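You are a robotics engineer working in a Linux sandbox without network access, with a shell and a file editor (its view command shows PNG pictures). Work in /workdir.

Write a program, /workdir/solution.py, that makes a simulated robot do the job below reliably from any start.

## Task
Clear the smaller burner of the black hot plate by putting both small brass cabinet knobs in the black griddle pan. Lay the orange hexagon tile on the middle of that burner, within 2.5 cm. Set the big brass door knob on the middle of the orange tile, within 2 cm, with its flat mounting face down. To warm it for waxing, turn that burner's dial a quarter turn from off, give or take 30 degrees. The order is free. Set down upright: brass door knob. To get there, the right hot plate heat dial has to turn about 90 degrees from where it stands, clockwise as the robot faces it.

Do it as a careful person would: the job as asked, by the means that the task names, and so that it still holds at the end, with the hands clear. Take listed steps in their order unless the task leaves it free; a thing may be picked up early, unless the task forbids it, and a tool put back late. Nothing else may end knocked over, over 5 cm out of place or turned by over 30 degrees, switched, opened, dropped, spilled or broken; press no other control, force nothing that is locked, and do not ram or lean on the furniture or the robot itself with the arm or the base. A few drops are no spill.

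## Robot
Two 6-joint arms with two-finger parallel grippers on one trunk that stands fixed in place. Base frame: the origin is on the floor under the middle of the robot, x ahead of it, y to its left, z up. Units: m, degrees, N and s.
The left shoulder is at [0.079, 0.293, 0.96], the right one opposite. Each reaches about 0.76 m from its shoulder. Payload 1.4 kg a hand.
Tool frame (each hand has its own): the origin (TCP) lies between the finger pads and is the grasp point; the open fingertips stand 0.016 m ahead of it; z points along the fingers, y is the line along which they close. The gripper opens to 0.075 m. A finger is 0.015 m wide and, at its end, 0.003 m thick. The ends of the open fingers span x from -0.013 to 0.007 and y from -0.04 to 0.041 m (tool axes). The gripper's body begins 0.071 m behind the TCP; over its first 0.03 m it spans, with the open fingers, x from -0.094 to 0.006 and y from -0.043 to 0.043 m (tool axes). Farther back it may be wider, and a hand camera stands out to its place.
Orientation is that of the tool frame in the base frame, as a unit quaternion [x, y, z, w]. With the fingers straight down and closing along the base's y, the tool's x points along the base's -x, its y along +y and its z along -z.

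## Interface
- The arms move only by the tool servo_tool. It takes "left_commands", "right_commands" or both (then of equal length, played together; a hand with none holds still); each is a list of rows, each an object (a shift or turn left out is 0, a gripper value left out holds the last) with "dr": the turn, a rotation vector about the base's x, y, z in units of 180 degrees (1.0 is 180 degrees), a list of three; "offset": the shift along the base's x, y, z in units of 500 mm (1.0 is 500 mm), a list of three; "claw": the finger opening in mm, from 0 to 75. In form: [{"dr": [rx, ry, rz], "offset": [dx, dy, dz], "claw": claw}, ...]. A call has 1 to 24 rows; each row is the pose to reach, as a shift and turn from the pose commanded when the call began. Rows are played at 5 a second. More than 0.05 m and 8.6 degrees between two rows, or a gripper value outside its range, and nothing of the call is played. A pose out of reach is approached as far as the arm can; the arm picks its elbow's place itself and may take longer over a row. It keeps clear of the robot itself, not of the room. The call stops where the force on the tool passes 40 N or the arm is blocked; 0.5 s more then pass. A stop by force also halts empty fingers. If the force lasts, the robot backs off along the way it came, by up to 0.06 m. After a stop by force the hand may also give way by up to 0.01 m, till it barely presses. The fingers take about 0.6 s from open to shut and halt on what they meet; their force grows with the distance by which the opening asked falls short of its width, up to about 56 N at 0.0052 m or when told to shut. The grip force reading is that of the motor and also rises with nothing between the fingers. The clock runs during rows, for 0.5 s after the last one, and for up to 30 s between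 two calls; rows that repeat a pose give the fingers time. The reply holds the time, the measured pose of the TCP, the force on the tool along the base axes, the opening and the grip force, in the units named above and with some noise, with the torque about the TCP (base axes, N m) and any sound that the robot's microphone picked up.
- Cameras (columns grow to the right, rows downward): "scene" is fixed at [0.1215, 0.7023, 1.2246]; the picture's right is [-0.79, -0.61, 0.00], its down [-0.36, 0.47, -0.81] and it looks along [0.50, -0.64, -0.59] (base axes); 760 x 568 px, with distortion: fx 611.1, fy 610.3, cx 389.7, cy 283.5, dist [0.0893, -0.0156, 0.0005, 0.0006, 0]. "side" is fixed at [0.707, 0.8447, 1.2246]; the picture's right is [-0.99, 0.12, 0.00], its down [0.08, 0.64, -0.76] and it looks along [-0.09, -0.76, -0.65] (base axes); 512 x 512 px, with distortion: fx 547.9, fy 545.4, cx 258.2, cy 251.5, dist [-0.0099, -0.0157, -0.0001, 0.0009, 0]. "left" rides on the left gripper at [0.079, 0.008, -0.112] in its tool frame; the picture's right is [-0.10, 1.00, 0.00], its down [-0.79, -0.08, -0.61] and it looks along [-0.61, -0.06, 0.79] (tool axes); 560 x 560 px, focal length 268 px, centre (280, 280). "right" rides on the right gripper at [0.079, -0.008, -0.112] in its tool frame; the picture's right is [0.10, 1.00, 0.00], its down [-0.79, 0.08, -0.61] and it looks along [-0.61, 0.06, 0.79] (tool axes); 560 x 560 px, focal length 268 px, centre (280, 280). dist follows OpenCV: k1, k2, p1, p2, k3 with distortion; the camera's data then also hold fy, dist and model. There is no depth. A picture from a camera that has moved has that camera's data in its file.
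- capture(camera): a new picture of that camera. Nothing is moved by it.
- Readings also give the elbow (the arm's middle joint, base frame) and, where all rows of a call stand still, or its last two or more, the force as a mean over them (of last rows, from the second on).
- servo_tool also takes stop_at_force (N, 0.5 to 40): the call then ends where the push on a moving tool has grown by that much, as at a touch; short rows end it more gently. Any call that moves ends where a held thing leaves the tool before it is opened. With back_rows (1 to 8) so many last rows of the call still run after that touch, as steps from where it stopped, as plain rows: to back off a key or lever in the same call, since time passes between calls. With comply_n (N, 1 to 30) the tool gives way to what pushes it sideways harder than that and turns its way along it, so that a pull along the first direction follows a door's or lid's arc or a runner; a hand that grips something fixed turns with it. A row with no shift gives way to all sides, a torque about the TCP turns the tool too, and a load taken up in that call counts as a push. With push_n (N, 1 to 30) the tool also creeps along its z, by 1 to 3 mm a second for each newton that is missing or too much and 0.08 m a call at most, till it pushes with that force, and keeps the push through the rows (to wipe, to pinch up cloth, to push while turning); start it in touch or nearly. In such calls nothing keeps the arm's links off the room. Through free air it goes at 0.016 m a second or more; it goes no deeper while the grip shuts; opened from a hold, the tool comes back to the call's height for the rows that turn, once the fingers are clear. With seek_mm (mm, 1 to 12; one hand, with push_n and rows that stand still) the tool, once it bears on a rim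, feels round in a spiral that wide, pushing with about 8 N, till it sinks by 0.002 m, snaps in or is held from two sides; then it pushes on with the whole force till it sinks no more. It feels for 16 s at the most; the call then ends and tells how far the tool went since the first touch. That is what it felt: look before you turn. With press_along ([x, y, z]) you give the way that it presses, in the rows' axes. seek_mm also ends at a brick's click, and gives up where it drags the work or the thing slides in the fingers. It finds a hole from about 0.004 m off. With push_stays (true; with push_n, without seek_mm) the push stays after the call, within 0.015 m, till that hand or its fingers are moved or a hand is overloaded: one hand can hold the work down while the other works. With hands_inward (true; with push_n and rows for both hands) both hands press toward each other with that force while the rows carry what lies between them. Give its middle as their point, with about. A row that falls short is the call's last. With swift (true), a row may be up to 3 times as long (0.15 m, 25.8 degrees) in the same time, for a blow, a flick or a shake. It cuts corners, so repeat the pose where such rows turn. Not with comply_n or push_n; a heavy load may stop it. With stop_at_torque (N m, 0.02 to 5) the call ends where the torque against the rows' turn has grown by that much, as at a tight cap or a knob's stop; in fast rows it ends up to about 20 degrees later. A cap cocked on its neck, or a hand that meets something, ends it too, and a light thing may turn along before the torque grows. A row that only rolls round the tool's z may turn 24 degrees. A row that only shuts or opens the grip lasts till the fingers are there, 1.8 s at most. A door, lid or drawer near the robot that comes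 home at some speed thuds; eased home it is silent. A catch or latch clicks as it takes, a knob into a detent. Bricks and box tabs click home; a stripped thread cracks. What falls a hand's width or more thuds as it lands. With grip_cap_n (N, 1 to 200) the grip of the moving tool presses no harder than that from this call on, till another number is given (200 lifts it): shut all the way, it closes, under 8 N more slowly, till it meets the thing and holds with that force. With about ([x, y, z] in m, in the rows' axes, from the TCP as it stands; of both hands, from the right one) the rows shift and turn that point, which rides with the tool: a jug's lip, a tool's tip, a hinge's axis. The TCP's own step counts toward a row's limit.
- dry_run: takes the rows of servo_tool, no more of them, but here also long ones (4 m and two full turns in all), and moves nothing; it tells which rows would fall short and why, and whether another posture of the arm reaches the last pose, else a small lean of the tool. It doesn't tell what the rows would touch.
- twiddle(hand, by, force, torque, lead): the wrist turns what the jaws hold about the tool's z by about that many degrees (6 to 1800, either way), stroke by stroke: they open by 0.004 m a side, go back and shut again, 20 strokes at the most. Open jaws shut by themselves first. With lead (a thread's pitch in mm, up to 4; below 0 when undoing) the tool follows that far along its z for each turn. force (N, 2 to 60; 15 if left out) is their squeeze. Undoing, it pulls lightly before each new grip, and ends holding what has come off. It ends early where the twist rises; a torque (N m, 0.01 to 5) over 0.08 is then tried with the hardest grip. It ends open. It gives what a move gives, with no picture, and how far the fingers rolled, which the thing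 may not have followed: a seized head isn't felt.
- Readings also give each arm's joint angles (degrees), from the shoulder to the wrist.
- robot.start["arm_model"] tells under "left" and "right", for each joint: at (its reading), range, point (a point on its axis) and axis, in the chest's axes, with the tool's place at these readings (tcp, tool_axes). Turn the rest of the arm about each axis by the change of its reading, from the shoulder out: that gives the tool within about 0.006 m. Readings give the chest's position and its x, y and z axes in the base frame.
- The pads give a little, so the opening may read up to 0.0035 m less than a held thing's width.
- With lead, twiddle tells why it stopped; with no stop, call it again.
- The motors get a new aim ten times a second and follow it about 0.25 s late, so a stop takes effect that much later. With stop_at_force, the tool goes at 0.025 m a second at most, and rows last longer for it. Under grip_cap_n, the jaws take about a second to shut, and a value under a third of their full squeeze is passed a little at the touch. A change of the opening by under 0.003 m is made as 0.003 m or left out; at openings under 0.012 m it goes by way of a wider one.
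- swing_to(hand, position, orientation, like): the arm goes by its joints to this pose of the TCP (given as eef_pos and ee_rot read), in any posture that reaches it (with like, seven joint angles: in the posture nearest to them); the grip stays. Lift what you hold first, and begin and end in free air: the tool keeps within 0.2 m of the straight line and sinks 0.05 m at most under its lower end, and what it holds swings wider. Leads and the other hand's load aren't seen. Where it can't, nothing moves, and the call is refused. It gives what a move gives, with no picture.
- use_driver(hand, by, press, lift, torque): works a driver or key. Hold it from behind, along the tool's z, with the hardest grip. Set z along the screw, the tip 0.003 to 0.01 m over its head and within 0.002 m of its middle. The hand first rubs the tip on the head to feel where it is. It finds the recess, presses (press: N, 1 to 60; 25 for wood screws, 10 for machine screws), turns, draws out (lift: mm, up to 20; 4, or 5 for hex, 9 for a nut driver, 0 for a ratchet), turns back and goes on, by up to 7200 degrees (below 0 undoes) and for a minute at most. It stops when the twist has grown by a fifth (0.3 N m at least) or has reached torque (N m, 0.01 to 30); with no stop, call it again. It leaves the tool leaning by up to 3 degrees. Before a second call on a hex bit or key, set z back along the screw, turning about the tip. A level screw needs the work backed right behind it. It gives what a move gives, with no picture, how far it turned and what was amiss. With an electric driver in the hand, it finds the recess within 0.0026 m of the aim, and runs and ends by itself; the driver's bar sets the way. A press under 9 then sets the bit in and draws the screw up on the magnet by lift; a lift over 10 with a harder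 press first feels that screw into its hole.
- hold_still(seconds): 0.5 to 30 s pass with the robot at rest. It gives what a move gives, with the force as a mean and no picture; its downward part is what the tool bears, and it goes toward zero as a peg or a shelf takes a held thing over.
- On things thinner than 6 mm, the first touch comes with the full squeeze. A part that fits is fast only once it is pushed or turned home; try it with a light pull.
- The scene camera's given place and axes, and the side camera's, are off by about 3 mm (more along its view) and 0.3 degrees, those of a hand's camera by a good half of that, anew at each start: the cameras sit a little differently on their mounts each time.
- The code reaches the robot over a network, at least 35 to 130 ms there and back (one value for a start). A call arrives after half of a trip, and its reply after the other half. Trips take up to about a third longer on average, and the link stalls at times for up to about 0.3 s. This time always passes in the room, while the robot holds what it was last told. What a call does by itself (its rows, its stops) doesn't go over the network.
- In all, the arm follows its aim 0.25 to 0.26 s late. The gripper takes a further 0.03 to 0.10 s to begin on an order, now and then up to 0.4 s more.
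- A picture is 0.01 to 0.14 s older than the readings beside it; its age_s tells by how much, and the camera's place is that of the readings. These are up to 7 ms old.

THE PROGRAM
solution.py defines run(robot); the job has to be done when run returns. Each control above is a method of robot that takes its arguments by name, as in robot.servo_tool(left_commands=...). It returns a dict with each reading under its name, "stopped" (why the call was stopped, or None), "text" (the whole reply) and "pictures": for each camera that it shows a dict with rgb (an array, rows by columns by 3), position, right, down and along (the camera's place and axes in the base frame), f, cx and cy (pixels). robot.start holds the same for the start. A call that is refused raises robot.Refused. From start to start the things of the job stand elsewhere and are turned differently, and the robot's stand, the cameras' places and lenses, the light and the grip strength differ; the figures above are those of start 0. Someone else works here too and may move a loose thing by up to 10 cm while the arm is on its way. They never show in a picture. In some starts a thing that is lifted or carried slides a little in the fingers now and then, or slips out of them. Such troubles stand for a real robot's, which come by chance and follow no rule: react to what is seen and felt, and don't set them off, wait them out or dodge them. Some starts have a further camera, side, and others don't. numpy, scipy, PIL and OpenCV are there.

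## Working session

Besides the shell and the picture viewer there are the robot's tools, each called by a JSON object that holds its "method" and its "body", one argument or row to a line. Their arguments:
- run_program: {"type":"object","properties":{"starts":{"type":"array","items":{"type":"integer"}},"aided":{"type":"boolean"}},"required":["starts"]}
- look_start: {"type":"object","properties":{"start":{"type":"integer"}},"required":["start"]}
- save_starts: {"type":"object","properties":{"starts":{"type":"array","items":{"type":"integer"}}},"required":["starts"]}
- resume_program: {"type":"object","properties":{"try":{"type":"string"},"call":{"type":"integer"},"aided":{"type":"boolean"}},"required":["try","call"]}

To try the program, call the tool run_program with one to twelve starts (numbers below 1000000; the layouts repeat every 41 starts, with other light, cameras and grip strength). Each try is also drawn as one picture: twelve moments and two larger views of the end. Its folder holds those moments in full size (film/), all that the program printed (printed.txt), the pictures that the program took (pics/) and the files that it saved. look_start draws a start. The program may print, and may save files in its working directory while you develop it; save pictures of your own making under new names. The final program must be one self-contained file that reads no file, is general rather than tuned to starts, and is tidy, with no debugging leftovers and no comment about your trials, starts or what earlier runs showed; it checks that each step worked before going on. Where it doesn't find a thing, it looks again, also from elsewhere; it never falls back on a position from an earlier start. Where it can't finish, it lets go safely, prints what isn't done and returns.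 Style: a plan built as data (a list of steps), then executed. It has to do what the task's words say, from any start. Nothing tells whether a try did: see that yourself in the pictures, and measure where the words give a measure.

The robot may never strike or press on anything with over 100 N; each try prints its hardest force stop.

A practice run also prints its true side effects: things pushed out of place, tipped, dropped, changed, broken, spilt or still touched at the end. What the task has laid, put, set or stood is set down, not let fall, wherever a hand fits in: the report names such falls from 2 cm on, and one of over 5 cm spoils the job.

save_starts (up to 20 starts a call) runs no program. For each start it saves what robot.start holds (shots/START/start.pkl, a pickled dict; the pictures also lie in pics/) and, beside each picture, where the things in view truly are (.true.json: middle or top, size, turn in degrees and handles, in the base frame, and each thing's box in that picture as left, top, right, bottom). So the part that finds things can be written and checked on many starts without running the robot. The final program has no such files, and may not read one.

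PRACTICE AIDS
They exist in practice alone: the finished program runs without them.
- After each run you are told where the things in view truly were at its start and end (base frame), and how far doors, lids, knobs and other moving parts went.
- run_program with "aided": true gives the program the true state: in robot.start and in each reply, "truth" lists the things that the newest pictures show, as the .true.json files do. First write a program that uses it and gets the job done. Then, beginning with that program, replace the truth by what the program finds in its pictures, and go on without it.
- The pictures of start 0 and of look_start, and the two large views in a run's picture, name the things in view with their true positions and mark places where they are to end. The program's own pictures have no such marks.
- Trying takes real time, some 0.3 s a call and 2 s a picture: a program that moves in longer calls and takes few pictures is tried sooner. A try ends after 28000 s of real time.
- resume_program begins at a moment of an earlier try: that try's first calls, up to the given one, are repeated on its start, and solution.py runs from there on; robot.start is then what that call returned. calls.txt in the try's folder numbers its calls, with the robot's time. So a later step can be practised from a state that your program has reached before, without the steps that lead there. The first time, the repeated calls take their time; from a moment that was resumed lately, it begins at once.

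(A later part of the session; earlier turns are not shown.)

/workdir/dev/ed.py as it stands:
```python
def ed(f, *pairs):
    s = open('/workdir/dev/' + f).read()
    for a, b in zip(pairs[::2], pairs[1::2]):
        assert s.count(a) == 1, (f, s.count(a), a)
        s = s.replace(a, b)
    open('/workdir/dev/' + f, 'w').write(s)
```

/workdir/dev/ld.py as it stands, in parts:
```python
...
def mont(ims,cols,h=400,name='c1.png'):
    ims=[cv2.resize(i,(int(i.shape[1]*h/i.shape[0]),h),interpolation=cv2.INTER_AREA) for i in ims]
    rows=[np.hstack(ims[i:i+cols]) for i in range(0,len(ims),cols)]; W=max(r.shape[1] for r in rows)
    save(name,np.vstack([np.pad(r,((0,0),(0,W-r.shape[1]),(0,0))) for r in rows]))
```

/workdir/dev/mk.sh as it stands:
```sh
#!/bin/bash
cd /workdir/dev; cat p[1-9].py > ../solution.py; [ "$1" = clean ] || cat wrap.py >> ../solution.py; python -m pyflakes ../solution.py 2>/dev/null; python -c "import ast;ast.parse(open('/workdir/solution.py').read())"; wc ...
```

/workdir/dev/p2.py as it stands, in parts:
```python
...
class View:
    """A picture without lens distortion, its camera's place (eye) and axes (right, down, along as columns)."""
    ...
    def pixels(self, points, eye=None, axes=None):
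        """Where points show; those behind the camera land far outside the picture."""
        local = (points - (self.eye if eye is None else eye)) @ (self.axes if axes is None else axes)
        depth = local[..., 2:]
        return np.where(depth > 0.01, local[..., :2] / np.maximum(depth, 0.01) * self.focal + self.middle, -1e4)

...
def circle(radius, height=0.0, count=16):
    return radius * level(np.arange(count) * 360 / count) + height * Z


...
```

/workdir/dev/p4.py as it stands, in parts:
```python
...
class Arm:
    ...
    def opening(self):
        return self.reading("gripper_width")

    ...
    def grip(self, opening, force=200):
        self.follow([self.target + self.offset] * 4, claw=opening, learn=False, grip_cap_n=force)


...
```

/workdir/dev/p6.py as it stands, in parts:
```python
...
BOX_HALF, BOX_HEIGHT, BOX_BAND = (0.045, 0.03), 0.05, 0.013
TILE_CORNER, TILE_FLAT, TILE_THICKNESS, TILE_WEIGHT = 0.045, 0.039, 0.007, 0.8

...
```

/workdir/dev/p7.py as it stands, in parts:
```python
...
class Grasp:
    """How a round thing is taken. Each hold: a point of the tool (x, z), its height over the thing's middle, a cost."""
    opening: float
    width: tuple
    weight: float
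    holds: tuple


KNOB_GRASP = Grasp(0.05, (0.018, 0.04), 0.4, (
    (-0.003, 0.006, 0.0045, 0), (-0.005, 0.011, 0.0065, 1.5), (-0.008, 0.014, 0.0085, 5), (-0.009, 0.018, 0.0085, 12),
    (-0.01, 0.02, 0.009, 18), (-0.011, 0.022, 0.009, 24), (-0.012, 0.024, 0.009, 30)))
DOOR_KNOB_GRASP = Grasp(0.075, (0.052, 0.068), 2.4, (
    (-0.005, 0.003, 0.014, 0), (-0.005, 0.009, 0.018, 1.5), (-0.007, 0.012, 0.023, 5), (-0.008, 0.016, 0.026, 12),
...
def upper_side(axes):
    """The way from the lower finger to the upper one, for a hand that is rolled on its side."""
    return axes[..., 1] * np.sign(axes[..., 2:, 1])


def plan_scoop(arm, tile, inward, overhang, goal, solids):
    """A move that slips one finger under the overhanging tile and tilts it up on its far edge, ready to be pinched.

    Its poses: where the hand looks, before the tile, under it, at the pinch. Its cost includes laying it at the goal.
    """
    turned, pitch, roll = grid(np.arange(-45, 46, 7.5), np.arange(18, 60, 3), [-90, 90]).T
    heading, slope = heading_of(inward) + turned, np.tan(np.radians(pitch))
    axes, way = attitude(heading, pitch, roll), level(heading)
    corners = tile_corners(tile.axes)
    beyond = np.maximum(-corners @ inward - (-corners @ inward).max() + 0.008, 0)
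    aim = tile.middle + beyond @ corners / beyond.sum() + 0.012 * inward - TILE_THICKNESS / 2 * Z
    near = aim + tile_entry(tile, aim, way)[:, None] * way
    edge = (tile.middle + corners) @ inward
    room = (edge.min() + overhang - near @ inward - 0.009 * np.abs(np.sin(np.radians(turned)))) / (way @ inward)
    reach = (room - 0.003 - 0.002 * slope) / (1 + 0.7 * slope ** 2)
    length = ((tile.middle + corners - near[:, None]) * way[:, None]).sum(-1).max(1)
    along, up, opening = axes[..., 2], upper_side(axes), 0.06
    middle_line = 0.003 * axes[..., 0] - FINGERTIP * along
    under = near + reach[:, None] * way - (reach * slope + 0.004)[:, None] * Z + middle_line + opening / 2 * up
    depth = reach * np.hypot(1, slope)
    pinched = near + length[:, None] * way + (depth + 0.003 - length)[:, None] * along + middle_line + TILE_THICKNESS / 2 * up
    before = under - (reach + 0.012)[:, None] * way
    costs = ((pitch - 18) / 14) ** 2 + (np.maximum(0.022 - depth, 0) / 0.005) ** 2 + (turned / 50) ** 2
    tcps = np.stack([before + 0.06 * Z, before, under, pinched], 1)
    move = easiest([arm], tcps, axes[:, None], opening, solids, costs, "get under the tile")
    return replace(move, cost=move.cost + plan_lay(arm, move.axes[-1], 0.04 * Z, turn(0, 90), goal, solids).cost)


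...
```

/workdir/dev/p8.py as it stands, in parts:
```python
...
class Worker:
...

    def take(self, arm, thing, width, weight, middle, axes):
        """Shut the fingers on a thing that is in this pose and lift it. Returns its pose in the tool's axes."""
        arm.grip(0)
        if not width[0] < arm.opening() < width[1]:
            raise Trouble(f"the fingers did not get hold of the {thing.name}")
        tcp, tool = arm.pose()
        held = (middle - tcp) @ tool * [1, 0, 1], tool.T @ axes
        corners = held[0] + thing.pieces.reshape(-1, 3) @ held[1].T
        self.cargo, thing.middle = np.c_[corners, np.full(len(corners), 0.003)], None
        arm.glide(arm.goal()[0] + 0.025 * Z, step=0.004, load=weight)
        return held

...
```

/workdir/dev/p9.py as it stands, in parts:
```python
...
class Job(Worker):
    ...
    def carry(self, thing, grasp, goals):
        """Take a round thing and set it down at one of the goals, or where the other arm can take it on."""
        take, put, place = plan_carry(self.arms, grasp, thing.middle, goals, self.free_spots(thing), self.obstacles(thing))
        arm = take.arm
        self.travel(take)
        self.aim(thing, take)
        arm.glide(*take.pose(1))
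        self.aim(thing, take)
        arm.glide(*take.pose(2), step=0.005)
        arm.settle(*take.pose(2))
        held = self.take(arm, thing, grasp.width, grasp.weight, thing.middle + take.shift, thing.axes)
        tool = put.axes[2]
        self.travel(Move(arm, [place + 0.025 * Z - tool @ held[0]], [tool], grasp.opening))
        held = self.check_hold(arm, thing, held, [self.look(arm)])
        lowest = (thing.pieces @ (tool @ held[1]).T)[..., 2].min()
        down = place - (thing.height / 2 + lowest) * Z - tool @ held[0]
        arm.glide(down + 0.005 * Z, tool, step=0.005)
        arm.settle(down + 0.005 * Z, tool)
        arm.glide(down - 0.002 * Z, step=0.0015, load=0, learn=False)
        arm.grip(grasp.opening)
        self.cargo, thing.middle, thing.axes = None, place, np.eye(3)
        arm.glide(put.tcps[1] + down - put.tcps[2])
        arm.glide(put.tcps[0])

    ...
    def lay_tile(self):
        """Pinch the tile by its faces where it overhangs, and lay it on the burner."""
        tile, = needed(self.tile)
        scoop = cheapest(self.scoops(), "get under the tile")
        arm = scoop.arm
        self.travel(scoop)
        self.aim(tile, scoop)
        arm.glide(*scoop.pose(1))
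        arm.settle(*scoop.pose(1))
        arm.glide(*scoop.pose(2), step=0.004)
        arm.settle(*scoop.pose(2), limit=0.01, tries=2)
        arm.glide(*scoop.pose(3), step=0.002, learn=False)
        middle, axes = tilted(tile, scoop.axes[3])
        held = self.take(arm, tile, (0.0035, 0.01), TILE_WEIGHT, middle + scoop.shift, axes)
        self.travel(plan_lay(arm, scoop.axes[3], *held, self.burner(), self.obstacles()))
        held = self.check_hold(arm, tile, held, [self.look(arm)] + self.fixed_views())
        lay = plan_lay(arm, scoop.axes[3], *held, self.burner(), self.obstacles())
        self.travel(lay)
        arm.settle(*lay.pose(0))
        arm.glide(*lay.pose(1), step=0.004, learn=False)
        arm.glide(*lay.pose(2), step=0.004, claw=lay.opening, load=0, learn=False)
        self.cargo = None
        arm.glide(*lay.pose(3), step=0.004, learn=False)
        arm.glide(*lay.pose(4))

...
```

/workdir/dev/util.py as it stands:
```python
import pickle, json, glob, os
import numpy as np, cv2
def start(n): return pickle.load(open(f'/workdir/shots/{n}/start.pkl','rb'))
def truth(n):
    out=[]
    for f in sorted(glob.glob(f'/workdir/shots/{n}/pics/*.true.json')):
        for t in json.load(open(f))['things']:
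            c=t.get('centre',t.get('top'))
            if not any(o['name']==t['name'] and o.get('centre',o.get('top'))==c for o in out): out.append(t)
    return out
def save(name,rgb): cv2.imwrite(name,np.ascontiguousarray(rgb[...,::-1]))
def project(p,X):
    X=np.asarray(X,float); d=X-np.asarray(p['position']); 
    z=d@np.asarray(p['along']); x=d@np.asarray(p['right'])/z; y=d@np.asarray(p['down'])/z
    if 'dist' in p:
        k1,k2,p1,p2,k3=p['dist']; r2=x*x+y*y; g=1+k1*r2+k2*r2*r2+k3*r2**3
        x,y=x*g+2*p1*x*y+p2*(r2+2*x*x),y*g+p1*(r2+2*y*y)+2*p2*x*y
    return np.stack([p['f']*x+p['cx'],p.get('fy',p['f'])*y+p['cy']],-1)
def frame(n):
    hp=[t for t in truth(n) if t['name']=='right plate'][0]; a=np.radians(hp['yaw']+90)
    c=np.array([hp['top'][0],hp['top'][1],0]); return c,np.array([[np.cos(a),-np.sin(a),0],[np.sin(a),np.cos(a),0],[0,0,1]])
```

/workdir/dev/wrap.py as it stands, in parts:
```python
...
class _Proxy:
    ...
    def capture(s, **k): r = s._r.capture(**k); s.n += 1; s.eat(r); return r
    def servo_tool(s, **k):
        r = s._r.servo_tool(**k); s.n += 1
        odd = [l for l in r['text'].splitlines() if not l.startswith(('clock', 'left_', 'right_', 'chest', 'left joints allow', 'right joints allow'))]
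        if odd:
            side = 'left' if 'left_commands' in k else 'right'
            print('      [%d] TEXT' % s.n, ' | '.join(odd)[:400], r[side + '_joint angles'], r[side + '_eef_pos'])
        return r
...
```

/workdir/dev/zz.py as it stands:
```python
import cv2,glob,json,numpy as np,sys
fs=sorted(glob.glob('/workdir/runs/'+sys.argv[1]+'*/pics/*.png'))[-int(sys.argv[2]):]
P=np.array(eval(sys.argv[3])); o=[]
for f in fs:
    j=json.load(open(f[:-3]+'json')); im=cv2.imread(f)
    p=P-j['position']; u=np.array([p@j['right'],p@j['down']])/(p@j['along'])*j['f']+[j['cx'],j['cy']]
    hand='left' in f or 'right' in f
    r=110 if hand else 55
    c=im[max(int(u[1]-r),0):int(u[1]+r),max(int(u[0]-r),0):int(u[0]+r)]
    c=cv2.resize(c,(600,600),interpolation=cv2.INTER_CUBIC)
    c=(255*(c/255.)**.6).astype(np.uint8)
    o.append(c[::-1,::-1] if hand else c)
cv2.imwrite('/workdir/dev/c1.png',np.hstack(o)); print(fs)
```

```bash
cd /workdir/dev; python - <<'E'
from ed import ed
ed('p7.py','''    """How a round thing is taken. Each hold: a point of the tool (x, z), its height over the thing's middle, a cost."""
    opening: float
    width: tuple
    weight: float
    holds: tuple
''','''    """How a thing is taken: the opening, the widths that mean a hold, its weight and the squeezes in turn (N).

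    Each hold of a round thing: a point of the tool (x, z), its height over the thing's middle, a cost.
    """
    opening: float
    width: tuple
    weight: float
    squeezes: tuple
    holds: tuple = ()
''','KNOB_GRASP = Grasp(0.05, (0.018, 0.04), 0.4, (','TILE_GRASP = Grasp(0.06, (0.0035, 0.01), 0.8, (200,))\nKNOB_GRASP = Grasp(0.05, (0.018, 0.04), 0.4, (6, 18), (',
'(0.052, 0.068), 2.4, (','(0.052, 0.068), 2.4, (7, 200), (',
'upper_side(axes), 0.06','upper_side(axes), TILE_GRASP.opening')
ed('p6.py','TILE_CORNER, TILE_FLAT, TILE_THICKNESS, TILE_WEIGHT = 0.045, 0.039, 0.007, 0.8','TILE_CORNER, TILE_FLAT, TILE_THICKNESS = 0.045, 0.039, 0.007')
ed('p8.py','def take(self, arm, thing, width, weight, middle, axes):','def take(self, arm, thing, grasp, middle, axes):',
'''        arm.grip(0)
        if not width[0] < arm.opening() < width[1]:
''','''        for squeeze in grasp.squeezes:
            arm.grip(0, squeeze)
        if not grasp.width[0] < arm.opening() < grasp.width[1]:
''','load=weight)','load=grasp.weight)')
ed('p9.py','grasp.width, grasp.weight, thing','grasp, thing','(0.0035, 0.01), TILE_WEIGHT,','TILE_GRASP,')
E
./mk.sh
```

```text
1722 ../solution.py
```

{"method": "run_program", "body": {
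  "starts": [1,20,9,18],
  "aided": true
}}

```text
start 1: the program ran to its end; ended at 364 s after 168 calls; force stops 0; side effects: none; picture: runs/026_start1/film.png
truly, at the start (base frame, m): cabinet knob middle [0.467, 0.226, 0.527], turned -135.0 degrees; griddle pan middle [0.402, 0.426, 0.537], turned 15.0 degrees; cabinet knob middle [0.495, 0.283, 0.527], turned -135.0 degrees; hexagon floor tile middle [0.58, -0.014, 0.493], turned -135.0 degrees; right plate top [0.513, 0.251, 0.515], turned -45.0 degrees; brass door knob middle [0.655, 0.095, 0.472], turned -87.0 degrees; right hot plate heat dial middle [0.413, 0.151, 0.479], turned to 210.0 degrees (shut 210.0, open 0.0); left hot plate heat dial middle [0.236, 0.328, 0.479], turned to 210.0 degrees (shut 210.0, open 0.0); hot plate middle [0.421, 0.336, 0.477], turned -45.0 degrees
truly, at the end (base frame, m): cabinet knob middle [0.392, 0.373, 0.532], turned -99.0 degrees; griddle pan middle [0.402, 0.426, 0.537], turned 15.0 degrees; cabinet knob middle [0.36, 0.43, 0.532], turned -108.0 degrees; hexagon floor tile middle [0.516, 0.253, 0.518], turned -89.0 degrees; right plate top [0.513, 0.251, 0.515], turned -45.0 degrees; brass door knob middle [0.666, 0.09, 0.472], turned -84.0 degrees; right hot plate heat dial middle [0.413, 0.151, 0.479], turned to 210.0 degrees (shut 210.0, open 0.0)
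truly, parts that move: right hot plate heat dial turns from 210 (shut) to 0 (open) degrees: 210 at the start, 210 to 210 on the way, 210 at the end; left hot plate heat dial turns from 210 (shut) to 0 (open) degrees: 210 at the start, 210 to 210 on the way, 210 at the end; microwave door turns from 0 (shut) to 100 (open) degrees: 0 at the start, 0 to 0 on the way, 0 at the end; microwave turntable turns from 0 (shut) to 90 (open) degrees: 0 at the start, 0 to 0 on the way, 0 at the end

start 20: the program ran to its end; ended at 177 s after 78 calls; force stops 0; side effects: none; picture: runs/026_start20/film.png
truly, at the start (base frame, m): cabinet knob middle [0.64, 0.08, 0.527], turned 180.0 degrees; griddle pan middle [0.736, 0.267, 0.537], turned -30.0 degrees; cabinet knob middle [0.7, 0.1, 0.527], turned 180.0 degrees; hexagon floor tile middle [0.55, -0.17, 0.493], turned 180.0 degrees; right plate top [0.69, 0.065, 0.515], turned -90.0 degrees; brass door knob middle [0.687, -0.189, 0.472], turned -136.0 degrees; right hot plate heat dial middle [0.549, 0.065, 0.479], turned to 210.0 degrees (shut 210.0, open 0.0); soda cup middle [0.58, -0.425, 0.815], turned 180.0 degrees; finish nail box middle [0.55, -0.17, 0.465], turned 180.0 degrees; left hot plate heat dial middle [0.549, 0.315, 0.479], turned to 210.0 degrees (shut 210.0, open 0.0); hot plate middle [0.685, 0.19, 0.477], turned -90.0 degrees; takeout box middle [0.75, -0.46, 0.77], turned -90.0 degrees
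truly, at the end (base frame, m): cabinet knob middle [0.67, 0.268, 0.532], turned -160.0 degrees; griddle pan middle [0.736, 0.267, 0.537], turned -30.0 degrees; cabinet knob middle [0.707, 0.096, 0.527], turned -168.0 degrees; hexagon floor tile middle [0.55, -0.17, 0.493], turned 180.0 degrees; right plate top [0.69, 0.065, 0.515], turned -90.0 degrees; brass door knob middle [0.687, -0.189, 0.472], turned -136.0 degrees; right hot plate heat dial middle [0.549, 0.065, 0.479], turned to 210.0 degrees (shut 210.0, open 0.0); soda cup middle [0.58, -0.425, 0.815], turned 180.0 degrees
truly, parts that move: right hot plate heat dial turns from 210 (shut) to 0 (open) degrees: 210 at the start, 210 to 210 on the way, 210 at the end; left hot plate heat dial turns from 210 (shut) to 0 (open) degrees: 210 at the start, 210 to 210 on the way, 210 at the end

start 9: the program ran to its end; ended at 348 s after 155 calls; force stops 0; side effects: hexagon floor tile was let fall 3 cm into its place; picture: runs/026_start9/film.png
truly, at the start (base frame, m): cabinet knob middle [0.49, 0.13, 0.527], turned 180.0 degrees; griddle pan middle [0.586, 0.317, 0.537], turned -30.0 degrees; cabinet knob middle [0.55, 0.15, 0.527], turned 180.0 degrees; hexagon floor tile middle [0.4, -0.12, 0.493], turned 180.0 degrees; right plate top [0.54, 0.115, 0.515], turned -90.0 degrees; brass door knob middle [0.498, -0.176, 0.472], turned 70.0 degrees; right hot plate heat dial middle [0.399, 0.115, 0.479], turned to 210.0 degrees (shut 210.0, open 0.0); soda cup middle [0.43, -0.375, 0.815], turned 180.0 degrees; finish nail box middle [0.4, -0.12, 0.465], turned 180.0 degrees; takeout box middle [0.6, -0.41, 0.77], turned -90.0 degrees; hot plate middle [0.535, 0.24,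 0.477], turned -90.0 degrees; left hot plate heat dial middle [0.399, 0.365, 0.479], turned to 210.0 degrees (shut 210.0, open 0.0); microwave door middle [0.348, -0.514, 0.591], turned to 0.0 degrees (shut 0.0, open 100.0)
truly, at the end (base frame, m): cabinet knob middle [0.524, 0.319, 0.532], turned -155.0 degrees; griddle pan middle [0.586, 0.317, 0.537], turned -30.0 degrees; cabinet knob middle [0.487, 0.355, 0.532], turned -154.0 degrees; hexagon floor tile middle [0.549, 0.11, 0.518], turned -145.0 degrees; right plate top [0.54, 0.115, 0.515], turned -90.0 degrees; brass door knob middle [0.548, 0.109, 0.554], turned 95.0 degrees; right hot plate heat dial middle [0.398, 0.115, 0.479], turned to 116.8 degrees (shut 210.0, open 0.0); soda cup middle [0.43, -0.375, 0.815], turned 180.0 degrees; takeout box middle [0.47, -0.59, 0.76], turned -90.0 degrees; takeout box middle [0.6, -0.41, 0.77], turned -90.0 degrees; microwave door middle [0.348, -0.514, 0.591], turned to 0.0 degrees (shut 0.0, open 100.0)
truly, parts that move: right hot plate heat dial turns from 210 (shut) to 0 (open) degrees: 210 at the start, 116.8 to 210 on the way, 116.8 at the end; left hot plate heat dial turns from 210 (shut) to 0 (open) degrees: 210 at the start, 210 to 210 on the way, 210 at the end; microwave door turns from 0 (shut) to 100 (open) degrees: 0 at the start, 0 to 0 on the way, 0 at the end

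start 18: the program ran to its end; ended at 438 s after 194 calls; force stops 0; side effects: none; picture: runs/026_start18/film.png
truly, at the start (base frame, m): cabinet knob middle [0.59, -0.02, 0.527], turned 180.0 degrees; griddle pan middle [0.686, 0.167, 0.537], turned -30.0 degrees; cabinet knob middle [0.65, 0.0, 0.527], turned 180.0 degrees; hexagon floor tile middle [0.5, -0.27, 0.493], turned 180.0 degrees; right plate top [0.64, -0.035, 0.515], turned -90.0 degrees; brass door knob middle [0.632, -0.281, 0.472], turned -118.0 degrees; right hot plate heat dial middle [0.499, -0.035, 0.479], turned to 210.0 degrees (shut 210.0, open 0.0); left hot plate heat dial middle [0.499, 0.215, 0.479], turned to 210.0 degrees (shut 210.0, open 0.0); soda cup middle [0.53, -0.525, 0.815], turned 180.0 degrees; finish nail box middle [0.5, -0.27, 0.465], turned 180.0 degrees; hot plate middle [0.635, 0.09, 0.477], turned -90.0 degrees
truly, at the end (base frame, m): cabinet knob middle [0.6, 0.226, 0.532], turned -130.0 degrees; griddle pan middle [0.686, 0.167, 0.537], turned -30.0 degrees; cabinet knob middle [0.6, 0.177, 0.532], turned -140.0 degrees; hexagon floor tile middle [0.645, -0.036, 0.518], turned -124.0 degrees; right plate top [0.64, -0.035, 0.515], turned -90.0 degrees; brass door knob middle [0.646, -0.037, 0.554], turned -109.0 degrees; right hot plate heat dial middle [0.498, -0.035, 0.479], turned to 122.2 degrees (shut 210.0, open 0.0); soda cup middle [0.53, -0.525, 0.815], turned 180.0 degrees
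truly, parts that move: right hot plate heat dial turns from 210 (shut) to 0 (open) degrees: 210 at the start, 122.2 to 210 on the way, 122.2 at the end; left hot plate heat dial turns from 210 (shut) to 0 (open) degrees: 210 at the start, 210 to 210 on the way, 210 at the end; microwave door turns from 0 (shut) to 100 (open) degrees: 0 at the start, 0 to 0 on the way, 0 at the end
```

```bash
cd /workdir/runs; cat > ../dev/lg.sh <<'E'
#!/bin/bash
# lg.sh run [from-regex] [to-regex]
grep -v '^\s*$' /workdir/runs/$1*/printed.txt | cut -c1-190 | sed -n "/${2:-.}/,/${3:-^cpu}/p"
E
chmod +x ../dev/lg.sh; ../dev/lg.sh 026_start1/ 'Next: the tile drawn' 'no arm' | grep -v observe | head -75; echo =====;  ../dev/lg.sh 026_start20 'Next: both' 'no arm' | head -24
```

```text
=====
Next: both cabinet knobs in the pan
   [28] travel left c10.4 h-17 p32 i0 err [ 0.2 -2.6  1.6]
   [29] aim first cabinet knob e[0.5 0.8 0.6] shift [-0.4  0.1 -0.9] off [-0.9  0.3 -0.1 -1.1 -2.7  3.2]
   [31] aim first cabinet knob e[0.5 0.8 0.6] shift [-0.5 -0.9 -1. ] off [-1.   0.3  0.  -1.2 -2.7  3.3]
   [34] settle [ 0.3 -0.6  0. ] sag [ 0.1  0.5 -1.4  0.8 -0.3 -0.2]
   [35] grip (0, 6) 0.0 err [-2.4  0.7 -4.6] F [-3.2, 1.5, 4.1]
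   [36] grip (0, 18) 0.0 err [-2.4  0.7 -4.6] F [-3.9, 0.6, 3.9]
Trouble: the fingers did not get hold of the first cabinet knob
   [39] travel left c0.0 h-15 p70 i312 err [-0.4  1.2 -0.7]
   [40] update 0.67 True [-1.2  0.5 -0.  -1.2 -2.7  2.8]
   [42] observe ['left', 'scene', 'side'] tile e[-0.4 -0.5  1. ] door e[ 0.1 -0.2  0. ] firs e[0.4 0.3 0.5] seco e[ 0.5  0.6 -0. ]
Next: both cabinet knobs in the pan
   [43] travel left c16.1 h-18 p28 i0 err [ 1.5 -0.8  1. ]
   [44] aim first cabinet knob e[0.4 0.1 0.6] shift [-0.1  1.  -1. ] off [-1.   0.3 -0.2 -1.2 -2.9  3.2]
   [46] update 0.30 False [-1.1  0.3  0.  -1.4 -2.9  3.3]
   [46] aim first cabinet knob e[0.4 0.1 0.6] shift [-0.3 -0.5 -1.5] off [-1.1  0.3  0.  -1.4 -2.9  3.3]
   [47] settle [ 1.   0.5 -0.9] sag [ 0.   0.3 -1.   0.8 -0.3 -0.1]
   [48] grip (0, 6) 0.0246 err [-2.7 -0.2 -3.9] F [0.4, 0.4, -1.0]
   [49] grip (0, 18) 0.0 err [-3.6  0.5 -5.6] F [-7.2, 2.5, 7.0]
Trouble: the fingers did not get hold of the first cabinet knob
   [52] travel left c0.0 h-15 p70 i312 err [0.8 0.9 0.6]
      [53] TRUE cabinet knob [0.707, 0.096, 0.527] -168.0 0
   [53] update 0.66 True [-1.2  0.4  0.  -1.2 -2.7  2.9]
   [55] observe ['left', 'scene', 'side'] tile e[-0.8 -0.2  1.2] door e[ 0.2 -0.4  0. ] firs e[0.9 0.1 0.5] seco e[ 0.5  0.4 -0. ]grep: /workdir/runs/026_start1/*/printed.txt: No such file or directory
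```

```bash
cd /workdir/runs; ../dev/lg.sh 026_start9 'Next: the tile drawn' 'Next: the door' | head -70; echo =====;  ../dev/lg.sh 026_start18 | grep 'Next\|Troub\|TRUE\|TEXT\|took' | head -70
```

```text
Next: the tile drawn over an edge
   [49] travel left c0.1 h10 p90 i12 err [-1.6 -0.6  0.4]
   [51] travel right c3.8 h-2 p75 i60 err [-2.3  1.8 -1.7]
   [52] aim tile e[ 0.1 -0.6  0.9] shift [-0.9 -2.  -0.4] off [-0.7  1.2 -1.5  1.8  0.7 -1.9]
   [53] settle [ 0.7 -0.2  0.9] sag [-0.1  0.  -0.1  0.2  0.1 -0.1]
      [58] TRUE hexagon floor tile [0.376, -0.119, 0.493] -179.0 0
   [60] observe ['right', 'scene', 'side'] tile e[-0.4 -2.6  0.9] door e[ 0.3 -1.4  0. ] firs e[-0.1 -0.5 -0. ] seco e[-0.3  0.  -0. ]
Next: the tile on the burner
   [62] travel right c0.1 h-10 p90 i12 err [-0.  -0.2  1.8]
   [64] travel left c4.1 h-47 p33 i10 err [-0.3  1.2 -1.7]
   [65] aim tile e[ 0.6 -3.5  1.2] shift [0.7 2.4 0.3] off [ 1.  -0.1  0.9 -0.1  1.1  0.1]
   [66] settle [ 0.6  0.8 -0.4] sag [ 0.1  0.1 -0.2  0.   0.1 -0.1]
   [67] settle [ 1.1 -0.   0.7] sag [ 0.1 -0.  -0.2  0.2 -0.  -0. ]
   [69] grip (0, 200) 0.0059 err [-0.9  0.8 -0.8] F [-0.5, 0.6, -0.5]
   [70] took tile [-27.7  -0.   31.8] w 0.0059 err [-0.7  1.1 -1.4]
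   [71] travel left c0.1 h-21 p31 i63 err [-2.8  2.2 -3.7]
      [72] TRUE hexagon floor tile [0.559, 0.108, 0.559] -149.0 27
   [74] held [-27.7  -0.   31.8] -> [-32.7   0.   46.8] turn [-0.  0.  0.] before e[-13.7   1.4   4.6] after e[-0.   1.3 -3.3] w 0.0059
   [75] travel left c0.1 h-21 p31 i63 err [ 0.3  2.8 -1.2]
   [76] settle [ 0.3 -0.2 -0.1] sag [ 0.   0.1 -0.4 -0.4 -0.1 -0.1]
      [81] TRUE hexagon floor tile [0.549, 0.11, 0.518] -145.0 0
   [83] observe ['left', 'scene', 'side'] tile e[-0.7  0.2  0.5] door e[ 0.8 -0.3  0. ] firs e[-1.   0.1 -0. ] seco e[-0.3  0.1 -0. ]
Next: the door knob upright on the tile's middle
=====
      [0] TRUE cabinet knob [0.59, -0.02, 0.527] 180.0 0
      [0] TRUE cabinet knob [0.65, 0.0, 0.527] 180.0 0
      [0] TRUE griddle pan [0.686, 0.167, 0.537] -30.0 0
      [0] TRUE hexagon floor tile [0.5, -0.27, 0.493] 180.0 0
      [0] TRUE brass door knob [0.632, -0.281, 0.472] -118.0 0
      [0] TRUE finish nail box [0.5, -0.27, 0.465] 180.0 0
      [0] TRUE hot plate [0.635, 0.09, 0.477] -90.0 0
Next: one cabinet knob in the pan
      [13] TRUE cabinet knob [0.643, -0.081, 0.527] 180.0 0
Trouble: the first cabinet knob is no longer where it was
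Next: one cabinet knob in the pan
Trouble: the first cabinet knob is no longer where it was
Next: one cabinet knob in the pan
   [41] took second cabinet knob [ 0.3  0.  18.8] w 0.0273 err [ -7.5  -3.3 -12.6]
      [43] TRUE cabinet knob [0.44, 0.072, 0.476] -159.0 0
      [52] TRUE cabinet knob [0.444, 0.077, 0.452] -158.0 0
Next: one cabinet knob in the pan
   [64] took second cabinet knob [ 0.3 -0.   9.4] w 0.0288 err [-2.4  2.6  0.1]
      [66] TRUE cabinet knob [0.596, 0.176, 0.553] -140.0 0
      [73] TRUE cabinet knob [0.6, 0.177, 0.532] -140.0 0
Next: both cabinet knobs in the pan
   [85] took first cabinet knob [ 1.  -0.   8.6] w 0.0273 err [-3.2 -0.4 -5.5]
      [87] TRUE cabinet knob [0.437, -0.066, 0.484] -169.0 0
      [93] TRUE cabinet knob [0.432, -0.068, 0.452] -169.0 0
Next: both cabinet knobs in the pan
   [106] took first cabinet knob [-1.1  0.   9.6] w 0.0284 err [-2.6  0.2 -1.1]
      [108] TRUE cabinet knob [0.595, 0.224, 0.558] -130.0 1
      [114] TRUE cabinet knob [0.6, 0.226, 0.532] -130.0 0
Next: the tile drawn over an edge
      [126] TRUE hexagon floor tile [0.472, -0.271, 0.493] 179.0 0
Next: the tile on the burner
   [137] took tile [-18.    0.   29.3] w 0.0062 err [ 0.2 -0.4 -0.1]
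      [139] TRUE hexagon floor tile [0.646, -0.031, 0.557] -120.0 32
      [151] TRUE hexagon floor tile [0.645, -0.036, 0.518] -124.0 0
Next: the door knob upright on the tile's middle
   [161] took door knob [ 5.4 -0.  12. ] w 0.0612 err [-0.3 -0.3  0. ]
      [163] TRUE brass door knob [0.647, -0.041, 0.58] -109.0 0
      [173] TRUE brass door knob [0.646, -0.037, 0.554] -109.0 0
Next: the dial a quarter turn from off
      [183] TEXT heard: click [32.7, 112.1, 0.0, 76.2, -73.7, 102.8, 66.2] [0.4832, -0.0258, 0.4916]
```

```bash
cd /workdir/runs; sed -i 's#\$1\*/#$1/#' ../dev/lg.sh; ../dev/lg.sh 026_start1 'Next: the tile drawn' 'no arm' | head -85; echo ====;  ../dev/lg.sh 026_start18 'Next: one' 'Next: both' | head -48
```

```text
Next: the tile drawn over an edge
   [79] travel left c0.1 h10 p90 i12 err [-0.4 -0.2  0.2]
   [81] travel right c7.5 h40 p40 i1110 err [-2.6 -0.5 -4.8]
   [82] aim tile e[-0.2 -1.5  1. ] shift [0.4 0.3 0.2] off [ 0.4  0.4 -0.6 -1.5  0.1  1.6]
   [84] settle [-0.8  0.4  0.9] sag [ 0.2 -0.2  0.6 -0.6  0.6  0.3]
      [89] TRUE hexagon floor tile [0.573, -0.005, 0.493] -136.0 0
   [91] observe ['right', 'scene', 'side'] tile e[-0.1 -1.4  0.9] door e[-0.7 -0.6  0. ] firs e[ 1.2  0.2 -0. ] seco e[ 1.4  0.9 -0. ]
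Next: the tile on the burner
   [93] travel right c0.3 h-20 p90 i16 err [ 0.7 -2.3 -2.3]
   [95] travel left c3.2 h-38 p24 i201 err [-1.9 -0.7 -2.1]
   [96] aim tile e[-0.  -1.1  1.1] shift [-1.5  0.8 -1.8] off [ 1.1  0.6 -0.6  0.   0.6  1.2]
   [101] settle [-0.9  0.6 -0.8] sag [ 0.1 -0.2  0.1 -0.1  0.3  0.1]
   [102] settle [-0.  -0.2 -0.1] sag [ 0.1 -0.3  0.2  0.1  0.3 -0. ]
   [104] grip (0, 200) 0.0063 err [-1.1  0.9 -1.2] F [0.9, -0.6, -0.2]
   [105] took tile [-6.5  0.  38.9] w 0.0059 err [-0.7  1.1 -1.9]
   [106] travel left c0.2 h10 p31 i83 err [-0.8 -0.9 -1.1]
      [107] TRUE hexagon floor tile [0.532, 0.249, 0.562] -89.0 27
   [109] held [-6.5  0.  38.9] -> [-6.  -0.  48.9] turn [ 0. -0. -0.] before e[-6.2  5.8  3.9] after e[ 1.   1.1 -1.3] w 0.0059
   [110] travel left c0.2 h10 p31 i83 err [-2.2  1.4 -2. ]
   [114] settle [-0.4  0.7 -0.8] sag [ 0.1 -0.1 -0.  -0.1  0.3  0.1]
      [119] TRUE hexagon floor tile [0.516, 0.253, 0.518] -89.0 0
   [121] observe ['left', 'scene', 'side'] tile e[-0.3 -0.   0.5] door e[-0.5 -0.9  0. ] firs e[ 1.5  0.6 -0. ] seco e[ 1.4  1.  -0. ]
Next: the door knob upright on the tile's middle
   [122] travel left c12.4 h-18 p44 i0 err [ 1.1 -0.7  2.2]
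   [123] aim door knob e[-0.5 -0.8  0. ] shift [-0.2  1.5 -0.9] off [ 1.1  0.5 -0.7  0.2  0.7  1.4]
   [125] aim door knob e[-0.5 -0.8 -0. ] shift [0.7 1.4 0.3] off [ 1.2  0.4 -0.7  0.2  0.7  1.3]
   [127] settle [-0.3  0.7 -0. ] sag [-0.1 -0.1  0.  -0.1 -0.1  0.1]
   [128] grip (0, 7) 0.0 err [-6.3  1.5 -7.5] F [-1.4, 0.0, 0.9]
   [129] grip (0, 200) 0.0 err [-6.3  1.5 -7.5] F [-1.1, 0.3, 0.1]
Trouble: the fingers did not get hold of the door knob
   [132] travel left c0.0 h-5 p80 i322 err [ 0.2 -2.3  1.5]
      [133] TRUE brass door knob [0.666, 0.09, 0.472] -84.0 0
   [133] update 0.58 True [ 1.1  0.5 -0.4 -0.6  0.1  1.5]
   [135] observe ['left', 'scene', 'side'] tile e[ 0.4 -0.6  0.5] door e[-0.3 -1.9  0. ] firs e[ 2.3  0.8 -0. ] seco e[ 1.8  1.5 -0. ]
Next: the door knob upright on the tile's middle
Trouble: no arm can carry it there
====
Next: one cabinet knob in the pan
   [10] travel left c0.1 h-31 p44 i0 err [ 0.1  1.  -0.5]
   [11] aim first cabinet knob e[0.1 0.1 0.5] shift [ 0.2  0.4 -0.1] off [-0.2 -0.2  1.  -1.8 -0.6 -0.2]
      [13] TRUE cabinet knob [0.643, -0.081, 0.527] 180.0 0
Trouble: the first cabinet knob is no longer where it was
   [14] grip (0.0699,) 0.07 err [ 0.5 -0.2 -0.6] F [-3.9, 2.5, 4.3]
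   [17] travel left c0.0 h-27 p70 i312 err [-0.7  0.8 -1.1]
   [18] update 0.64 True [-0.6 -0.3  1.  -1.9 -0.7 -0.4]
   [20] observe ['left', 'scene', 'side'] tile e[ 0.3 -1.   0.5] door e[ 2.2 -1.3  0. ] firs e[ -4.5 -13.1   0.5] seco e[-0.6  0.   0.5]
Next: one cabinet knob in the pan
   [21] travel left c0.1 h10 p90 i12 err [1.4 0.5 3.8]
   [23] travel right c2.2 h26 p32 i0 err [-1.8 -4.1 -3.3]
   [24] update 0.26 False [-0.9  1.3 -1.2  2.3 -0.2 -5.3]
Trouble: the first cabinet knob is no longer where it was
   [25] grip (0.0699,) 0.07 err [ 1.9 -1.2  0.1] F [-2.0, -1.2, 2.5]
   [26] travel right c0.0 h16 p70 i312 err [-0.3  1.9 -0.9]
   [27] update 0.55 True [-0.3  1.2 -2.   3.1 -0.3 -5.2]
   [29] observe ['right', 'scene', 'side'] tile e[0.2 0.1 0.7] door e[ 1.1 -0.2  0. ] firs e[ 0.8 -0.9  0.5] seco e[-0.2  0.2  0.7]
Next: one cabinet knob in the pan
   [30] travel right c3.8 h27 p32 i0 err [ 0.2 -2.6 -0.8]
   [31] update 0.30 False [-0.8  1.3 -2.1  3.4 -0.1 -5.6]
   [31] aim second cabinet knob e[-0.4  0.4  0.7] shift [-1.1  1.2 -0.7] off [-0.8  1.3 -2.1  3.4 -0.1 -5.6]
   [33] aim second cabinet knob e[-0.4  0.5  0.8] shift [-1.4  2.6  0.1] off [-0.8  1.3 -2.2  3.6 -0.1 -5.6]
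   [38] settle [-3.1  0.1 -4.4] sag [ 0.   0.8  0.1 -0.1  0.   0.2]
   [39] grip (0, 6) 0.0273 err [0.5 0.2 1. ] F [-3.9, -1.7, 5.3]
   [40] grip (0, 18) 0.0273 err [0.4 0.3 0.8] F [-5.2, -2.8, 7.9]
   [41] took second cabinet knob [ 0.3  0.  18.8] w 0.0273 err [ -7.5  -3.3 -12.6]
   [42] travel right c0.0 h45 p32 i0 err [-2.  -0.8 -0.7]
      [43] TRUE cabinet knob [0.44, 0.072, 0.476] -159.0 0
   [43] held [ 0.3  0.  18.8] -> [ 5.2  0.  15.6] turn [-0. 15.  0.] before e[-5.1  9.4  3.3] after e[-8.9  5.7  0.8] w 0.0273
   [47] settle [0.9 0.2 0.8] sag [-0.1 -0.1  0.1  0.1  0.   0. ]
   [49] grip (0.05,) 0.0504 err [1.  1.  0.7] F [-1.1, -2.4, 4.8]
      [52] TRUE cabinet knob [0.444, 0.077, 0.452] -158.0 0
   [54] observe ['right', 'scene', 'side'] tile e[-0.1 -1.4  0.6] door e[ 0.3 -1.2  0. ] firs e[ 0.2 -1.3  0.5] seco e[-0.7  4.6  0.5]
Next: one cabinet knob in the pan
   [56] travel right c0.1 h-10 p90 i12 err [-0.4 -0.   1.6]
   [57] travel left c0.0 h-30 p56 i0 err [-0.8 -0.6 -2.4]
   [58] aim second cabinet knob e[-1.2  4.9  0.2] shift [-0.9 -5.8  2.4] off [-0.4  0.  -0.3 -0.8 -0.7 -0.5]
   [60] aim second cabinet knob e[-1.2  4.8  0.1] shift [ 0.6 -3.6  3.8] off [-0.3  0.  -0.5 -0.5 -0.7 -0.4]
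   [61] settle [ 0.4  0.1 -0.1] sag [ 0.1 -0.1 -0.1  0.2 -0.3  0.1]
   [62] grip (0, 6) 0.0319 err [1.  0.1 0.3] F [-0.2, 0.3, 0.8]
   [63] grip (0, 18) 0.0288 err [1.3 0.7 0.2] F [-2.5, 0.4, 6.5]
   [64] took second cabinet knob [ 0.3 -0.   9.4] w 0.0288 err [-2.4  2.6  0.1]
   [65] travel left c0.0 h-13 p56 i0 err [2.4 1.7 1.4]
      [66] TRUE cabinet knob [0.596, 0.176, 0.553] -140.0 0
   [66] held [ 0.3 -0.   9.4] -> [ 1.8 -0.   8.7] turn [-0.  9. -0.] before e[-0.7  3.7  3.4] after e[-2.2  4.1  3.1] w 0.0288
   [68] settle [-0.5 -1.   0.1] sag [-0.1  0.1 -0.2  0.1 -0.2 -0. ]
   [70] grip (0.05,) 0.0499 err [ 3.1 -0.7  4. ] F [-0.2, 0.1, 0.1]
```

```bash
cd /workdir; cat > solution.py <<'E'
def run(robot):
    def tr(r): return [(t['centre'], t.get('yaw'), t.get('tilt'), t.get('size')) for t in r.get('truth', []) if 'door knob' in t['name']]
    for c in ('left','scene','side'):
        r = robot.capture(camera=c)
    print(tr(r))
    for w in (66, 60, 54, 45):
        r = robot.servo_tool(left_commands=[{'claw': w}]*3, grip_cap_n=7)
        print(w, r['left_gripper_width'], r['left_grip_force'], r['left_eef_pos'], r['left_ee_rot'])
        r = robot.capture(camera='left'); print(tr(r))
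    print(' '*1000)
E
```

```text
(no output)
```

{"method": "resume_program", "body": {
  "try": "026_start1",
  "call": 127,
  "aided": true
}}

```text
start 1: the program ran to its end; ended at 293 s after 11 calls; force stops 0; side effects: door knob is still touched; picture: runs/027_start1/film.png
truly, at the start (base frame, m): cabinet knob middle [0.467, 0.226, 0.527], turned -135.0 degrees; griddle pan middle [0.402, 0.426, 0.537], turned 15.0 degrees; cabinet knob middle [0.495, 0.283, 0.527], turned -135.0 degrees; hexagon floor tile middle [0.58, -0.014, 0.493], turned -135.0 degrees; right plate top [0.513, 0.251, 0.515], turned -45.0 degrees; brass door knob middle [0.655, 0.095, 0.472], turned -87.0 degrees; right hot plate heat dial middle [0.413, 0.151, 0.479], turned to 210.0 degrees (shut 210.0, open 0.0); left hot plate heat dial middle [0.236, 0.328, 0.479], turned to 210.0 degrees (shut 210.0, open 0.0); hot plate middle [0.421, 0.336, 0.477], turned -45.0 degrees
truly, at the end (base frame, m): cabinet knob middle [0.392, 0.373, 0.532], turned -99.0 degrees; griddle pan middle [0.402, 0.426, 0.537], turned 15.0 degrees; cabinet knob middle [0.36, 0.43, 0.532], turned -108.0 degrees; hexagon floor tile middle [0.516, 0.253, 0.518], turned -89.0 degrees; right plate top [0.513, 0.251, 0.515], turned -45.0 degrees; brass door knob middle [0.655, 0.094, 0.472], turned -87.0 degrees; right hot plate heat dial middle [0.413, 0.151, 0.479], turned to 210.0 degrees (shut 210.0, open 0.0); finish nail box middle [0.58, -0.014, 0.465], turned -135.0 degrees; hot plate middle [0.421, 0.336, 0.477], turned -45.0 degrees; hot plate cord middle [0.724, 0.497, 0.367]; soda cup middle [0.781, -0.173, 0.815], turned -135.0 degrees; takeout box middle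 [0.926, -0.078, 0.77], turned -45.0 degrees; microwave turntable middle [0.955, -0.208, 0.488], turned to 0.0 degrees (shut 0.0, open 90.0)
truly, parts that move: right hot plate heat dial turns from 210 (shut) to 0 (open) degrees: 210 at the start, 210 to 210 on the way, 210 at the end; left hot plate heat dial turns from 210 (shut) to 0 (open) degrees: 210 at the start, 210 to 210 on the way, 210 at the end; microwave door turns from 0 (shut) to 100 (open) degrees: 0 at the start, 0 to 0 on the way, 0 at the end; microwave turntable turns from 0 (shut) to 90 (open) degrees: 0 at the start, 0 to 0 on the way, 0 at the end
[([0.655, 0.095, 0.472], -87.0, 0, [0.062, 0.062, 0.064])]
66 0.0663 0.1 [0.6301, 0.0985, 0.5073] [0.143, 0.91, -0.067, 0.384]
[([0.655, 0.095, 0.472], -87.0, 0, [0.062, 0.062, 0.064])]
60 0.0594 0.0 [0.6301, 0.0986, 0.5073] [0.143, 0.91, -0.067, 0.384]
[([0.655, 0.095, 0.472], -87.0, 0, [0.062, 0.062, 0.064])]
54 0.0571 6.4 [0.6303, 0.0991, 0.5071] [0.144, 0.909, -0.067, 0.385]
[([0.655, 0.094, 0.472], -87.0, 0, [0.062, 0.062, 0.064])]
45 0.0571 6.6 [0.6303, 0.0991, 0.5071] [0.144, 0.909, -0.067, 0.385]
[([0.655, 0.094, 0.472], -87.0, 0, [0.062, 0.062, 0.064])]
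```

```bash
cd /workdir; cat runs/027*/printed.txt | head -12; sed -i 's/np.hstack(o))/np.vstack([np.hstack((o+[o[0]*0]*3)[i:i+3]) for i in range(0,len(o),3)]))/; s/(600,600)/(500,500)/' dev/zz.py; python dev/zz.py 027 7 "[0.655,0.095,0.49]"
```

```text
[([0.655, 0.095, 0.472], -87.0, 0, [0.062, 0.062, 0.064])]
66 0.0663 0.1 [0.6301, 0.0985, 0.5073] [0.143, 0.91, -0.067, 0.384]
[([0.655, 0.095, 0.472], -87.0, 0, [0.062, 0.062, 0.064])]
60 0.0594 0.0 [0.6301, 0.0986, 0.5073] [0.143, 0.91, -0.067, 0.384]
[([0.655, 0.095, 0.472], -87.0, 0, [0.062, 0.062, 0.064])]
54 0.0571 6.4 [0.6303, 0.0991, 0.5071] [0.144, 0.909, -0.067, 0.385]
[([0.655, 0.094, 0.472], -87.0, 0, [0.062, 0.062, 0.064])]
45 0.0571 6.6 [0.6303, 0.0991, 0.5071] [0.144, 0.909, -0.067, 0.385]
[([0.655, 0.094, 0.472], -87.0, 0, [0.062, 0.062, 0.064])]
                                                                                                                                                                                                                                                                                                                                                                                                                                                                                                                                                                                                                                                                                                                                                                                                                                                                                                                                                                                                                                        
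['/workdir/runs/027_start1/pics/157_left.png', '/workdir/runs/027_start1/pics/158_scene.png', '/workdir/runs/027_start1/pics/159_side.png', '/workdir/runs/027_start1/pics/161_left.png', '/workdir/runs/027_start1/pics/163_left.png', '/workdir/runs/027_start1/pics/165_left.png', '/workdir/runs/027_start1/pics/167_left.png']
```

View /workdir/dev/c1.png

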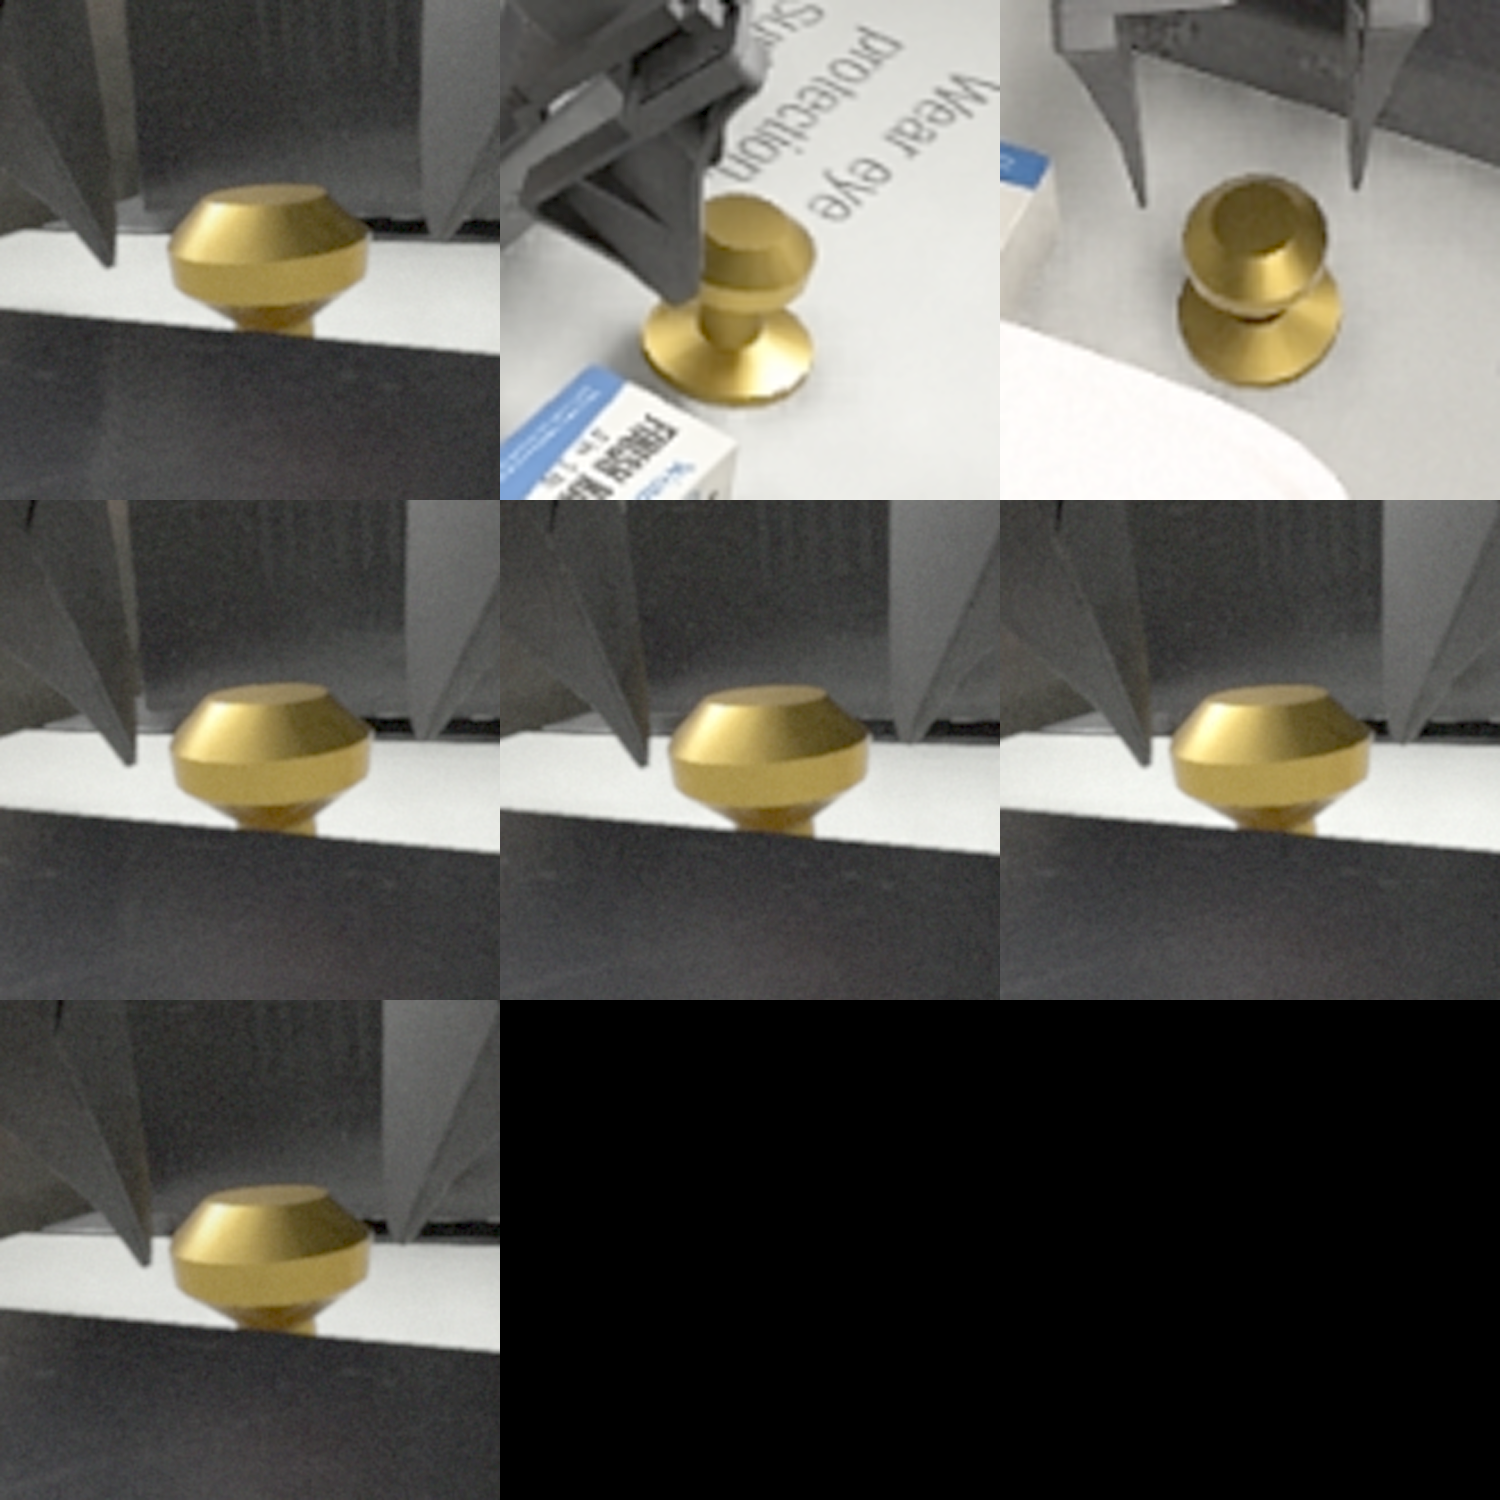

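```bash
cd /workdir/dev; cat > t25.py <<'E'
from ld import *
o=[]
for n,side in ((3,'left'),(7,'right'),(12,'left')):
    st=start(n); v=View(st['pictures'][side]); t=np.array(st[side+'_eef_pos']); R=Rotation.from_quat(st[side+'_ee_rot']).as_matrix()
    for sg in (1,-1):
        xs,zs=np.meshgrid(np.arange(-.035,.02,.000125),np.arange(-.02,.03,.000125))
        P=t+np.stack([xs,0*xs+sg*st[side+'_gripper_width']/2,zs],-1)@R.T
        im=cv2.remap(v.rgb,v.pixels(P).astype(np.float32),None,cv2.INTER_CUBIC); im=np.ascontiguousarray((255*(np.clip(im,0,255)/255)**.5).astype(np.uint8))
        px=lambda x,z:(int((x+.035)/.000125),int((z+.02)/.000125))
        for x,z in ((0,0),(.007,.016),(-.008,.016),(-.013,.016)): cv2.circle(im,px(x,z),3,(255,0,0),-1)
        for x in np.arange(-.03,.02,.005):
            for z in np.arange(-.015,.03,.005): cv2.circle(im,px(x,z),1,(0,255,0),-1)
        o.append(im)
mont(o,3,400)
E
python t25.py
```

```text
(no output)
```

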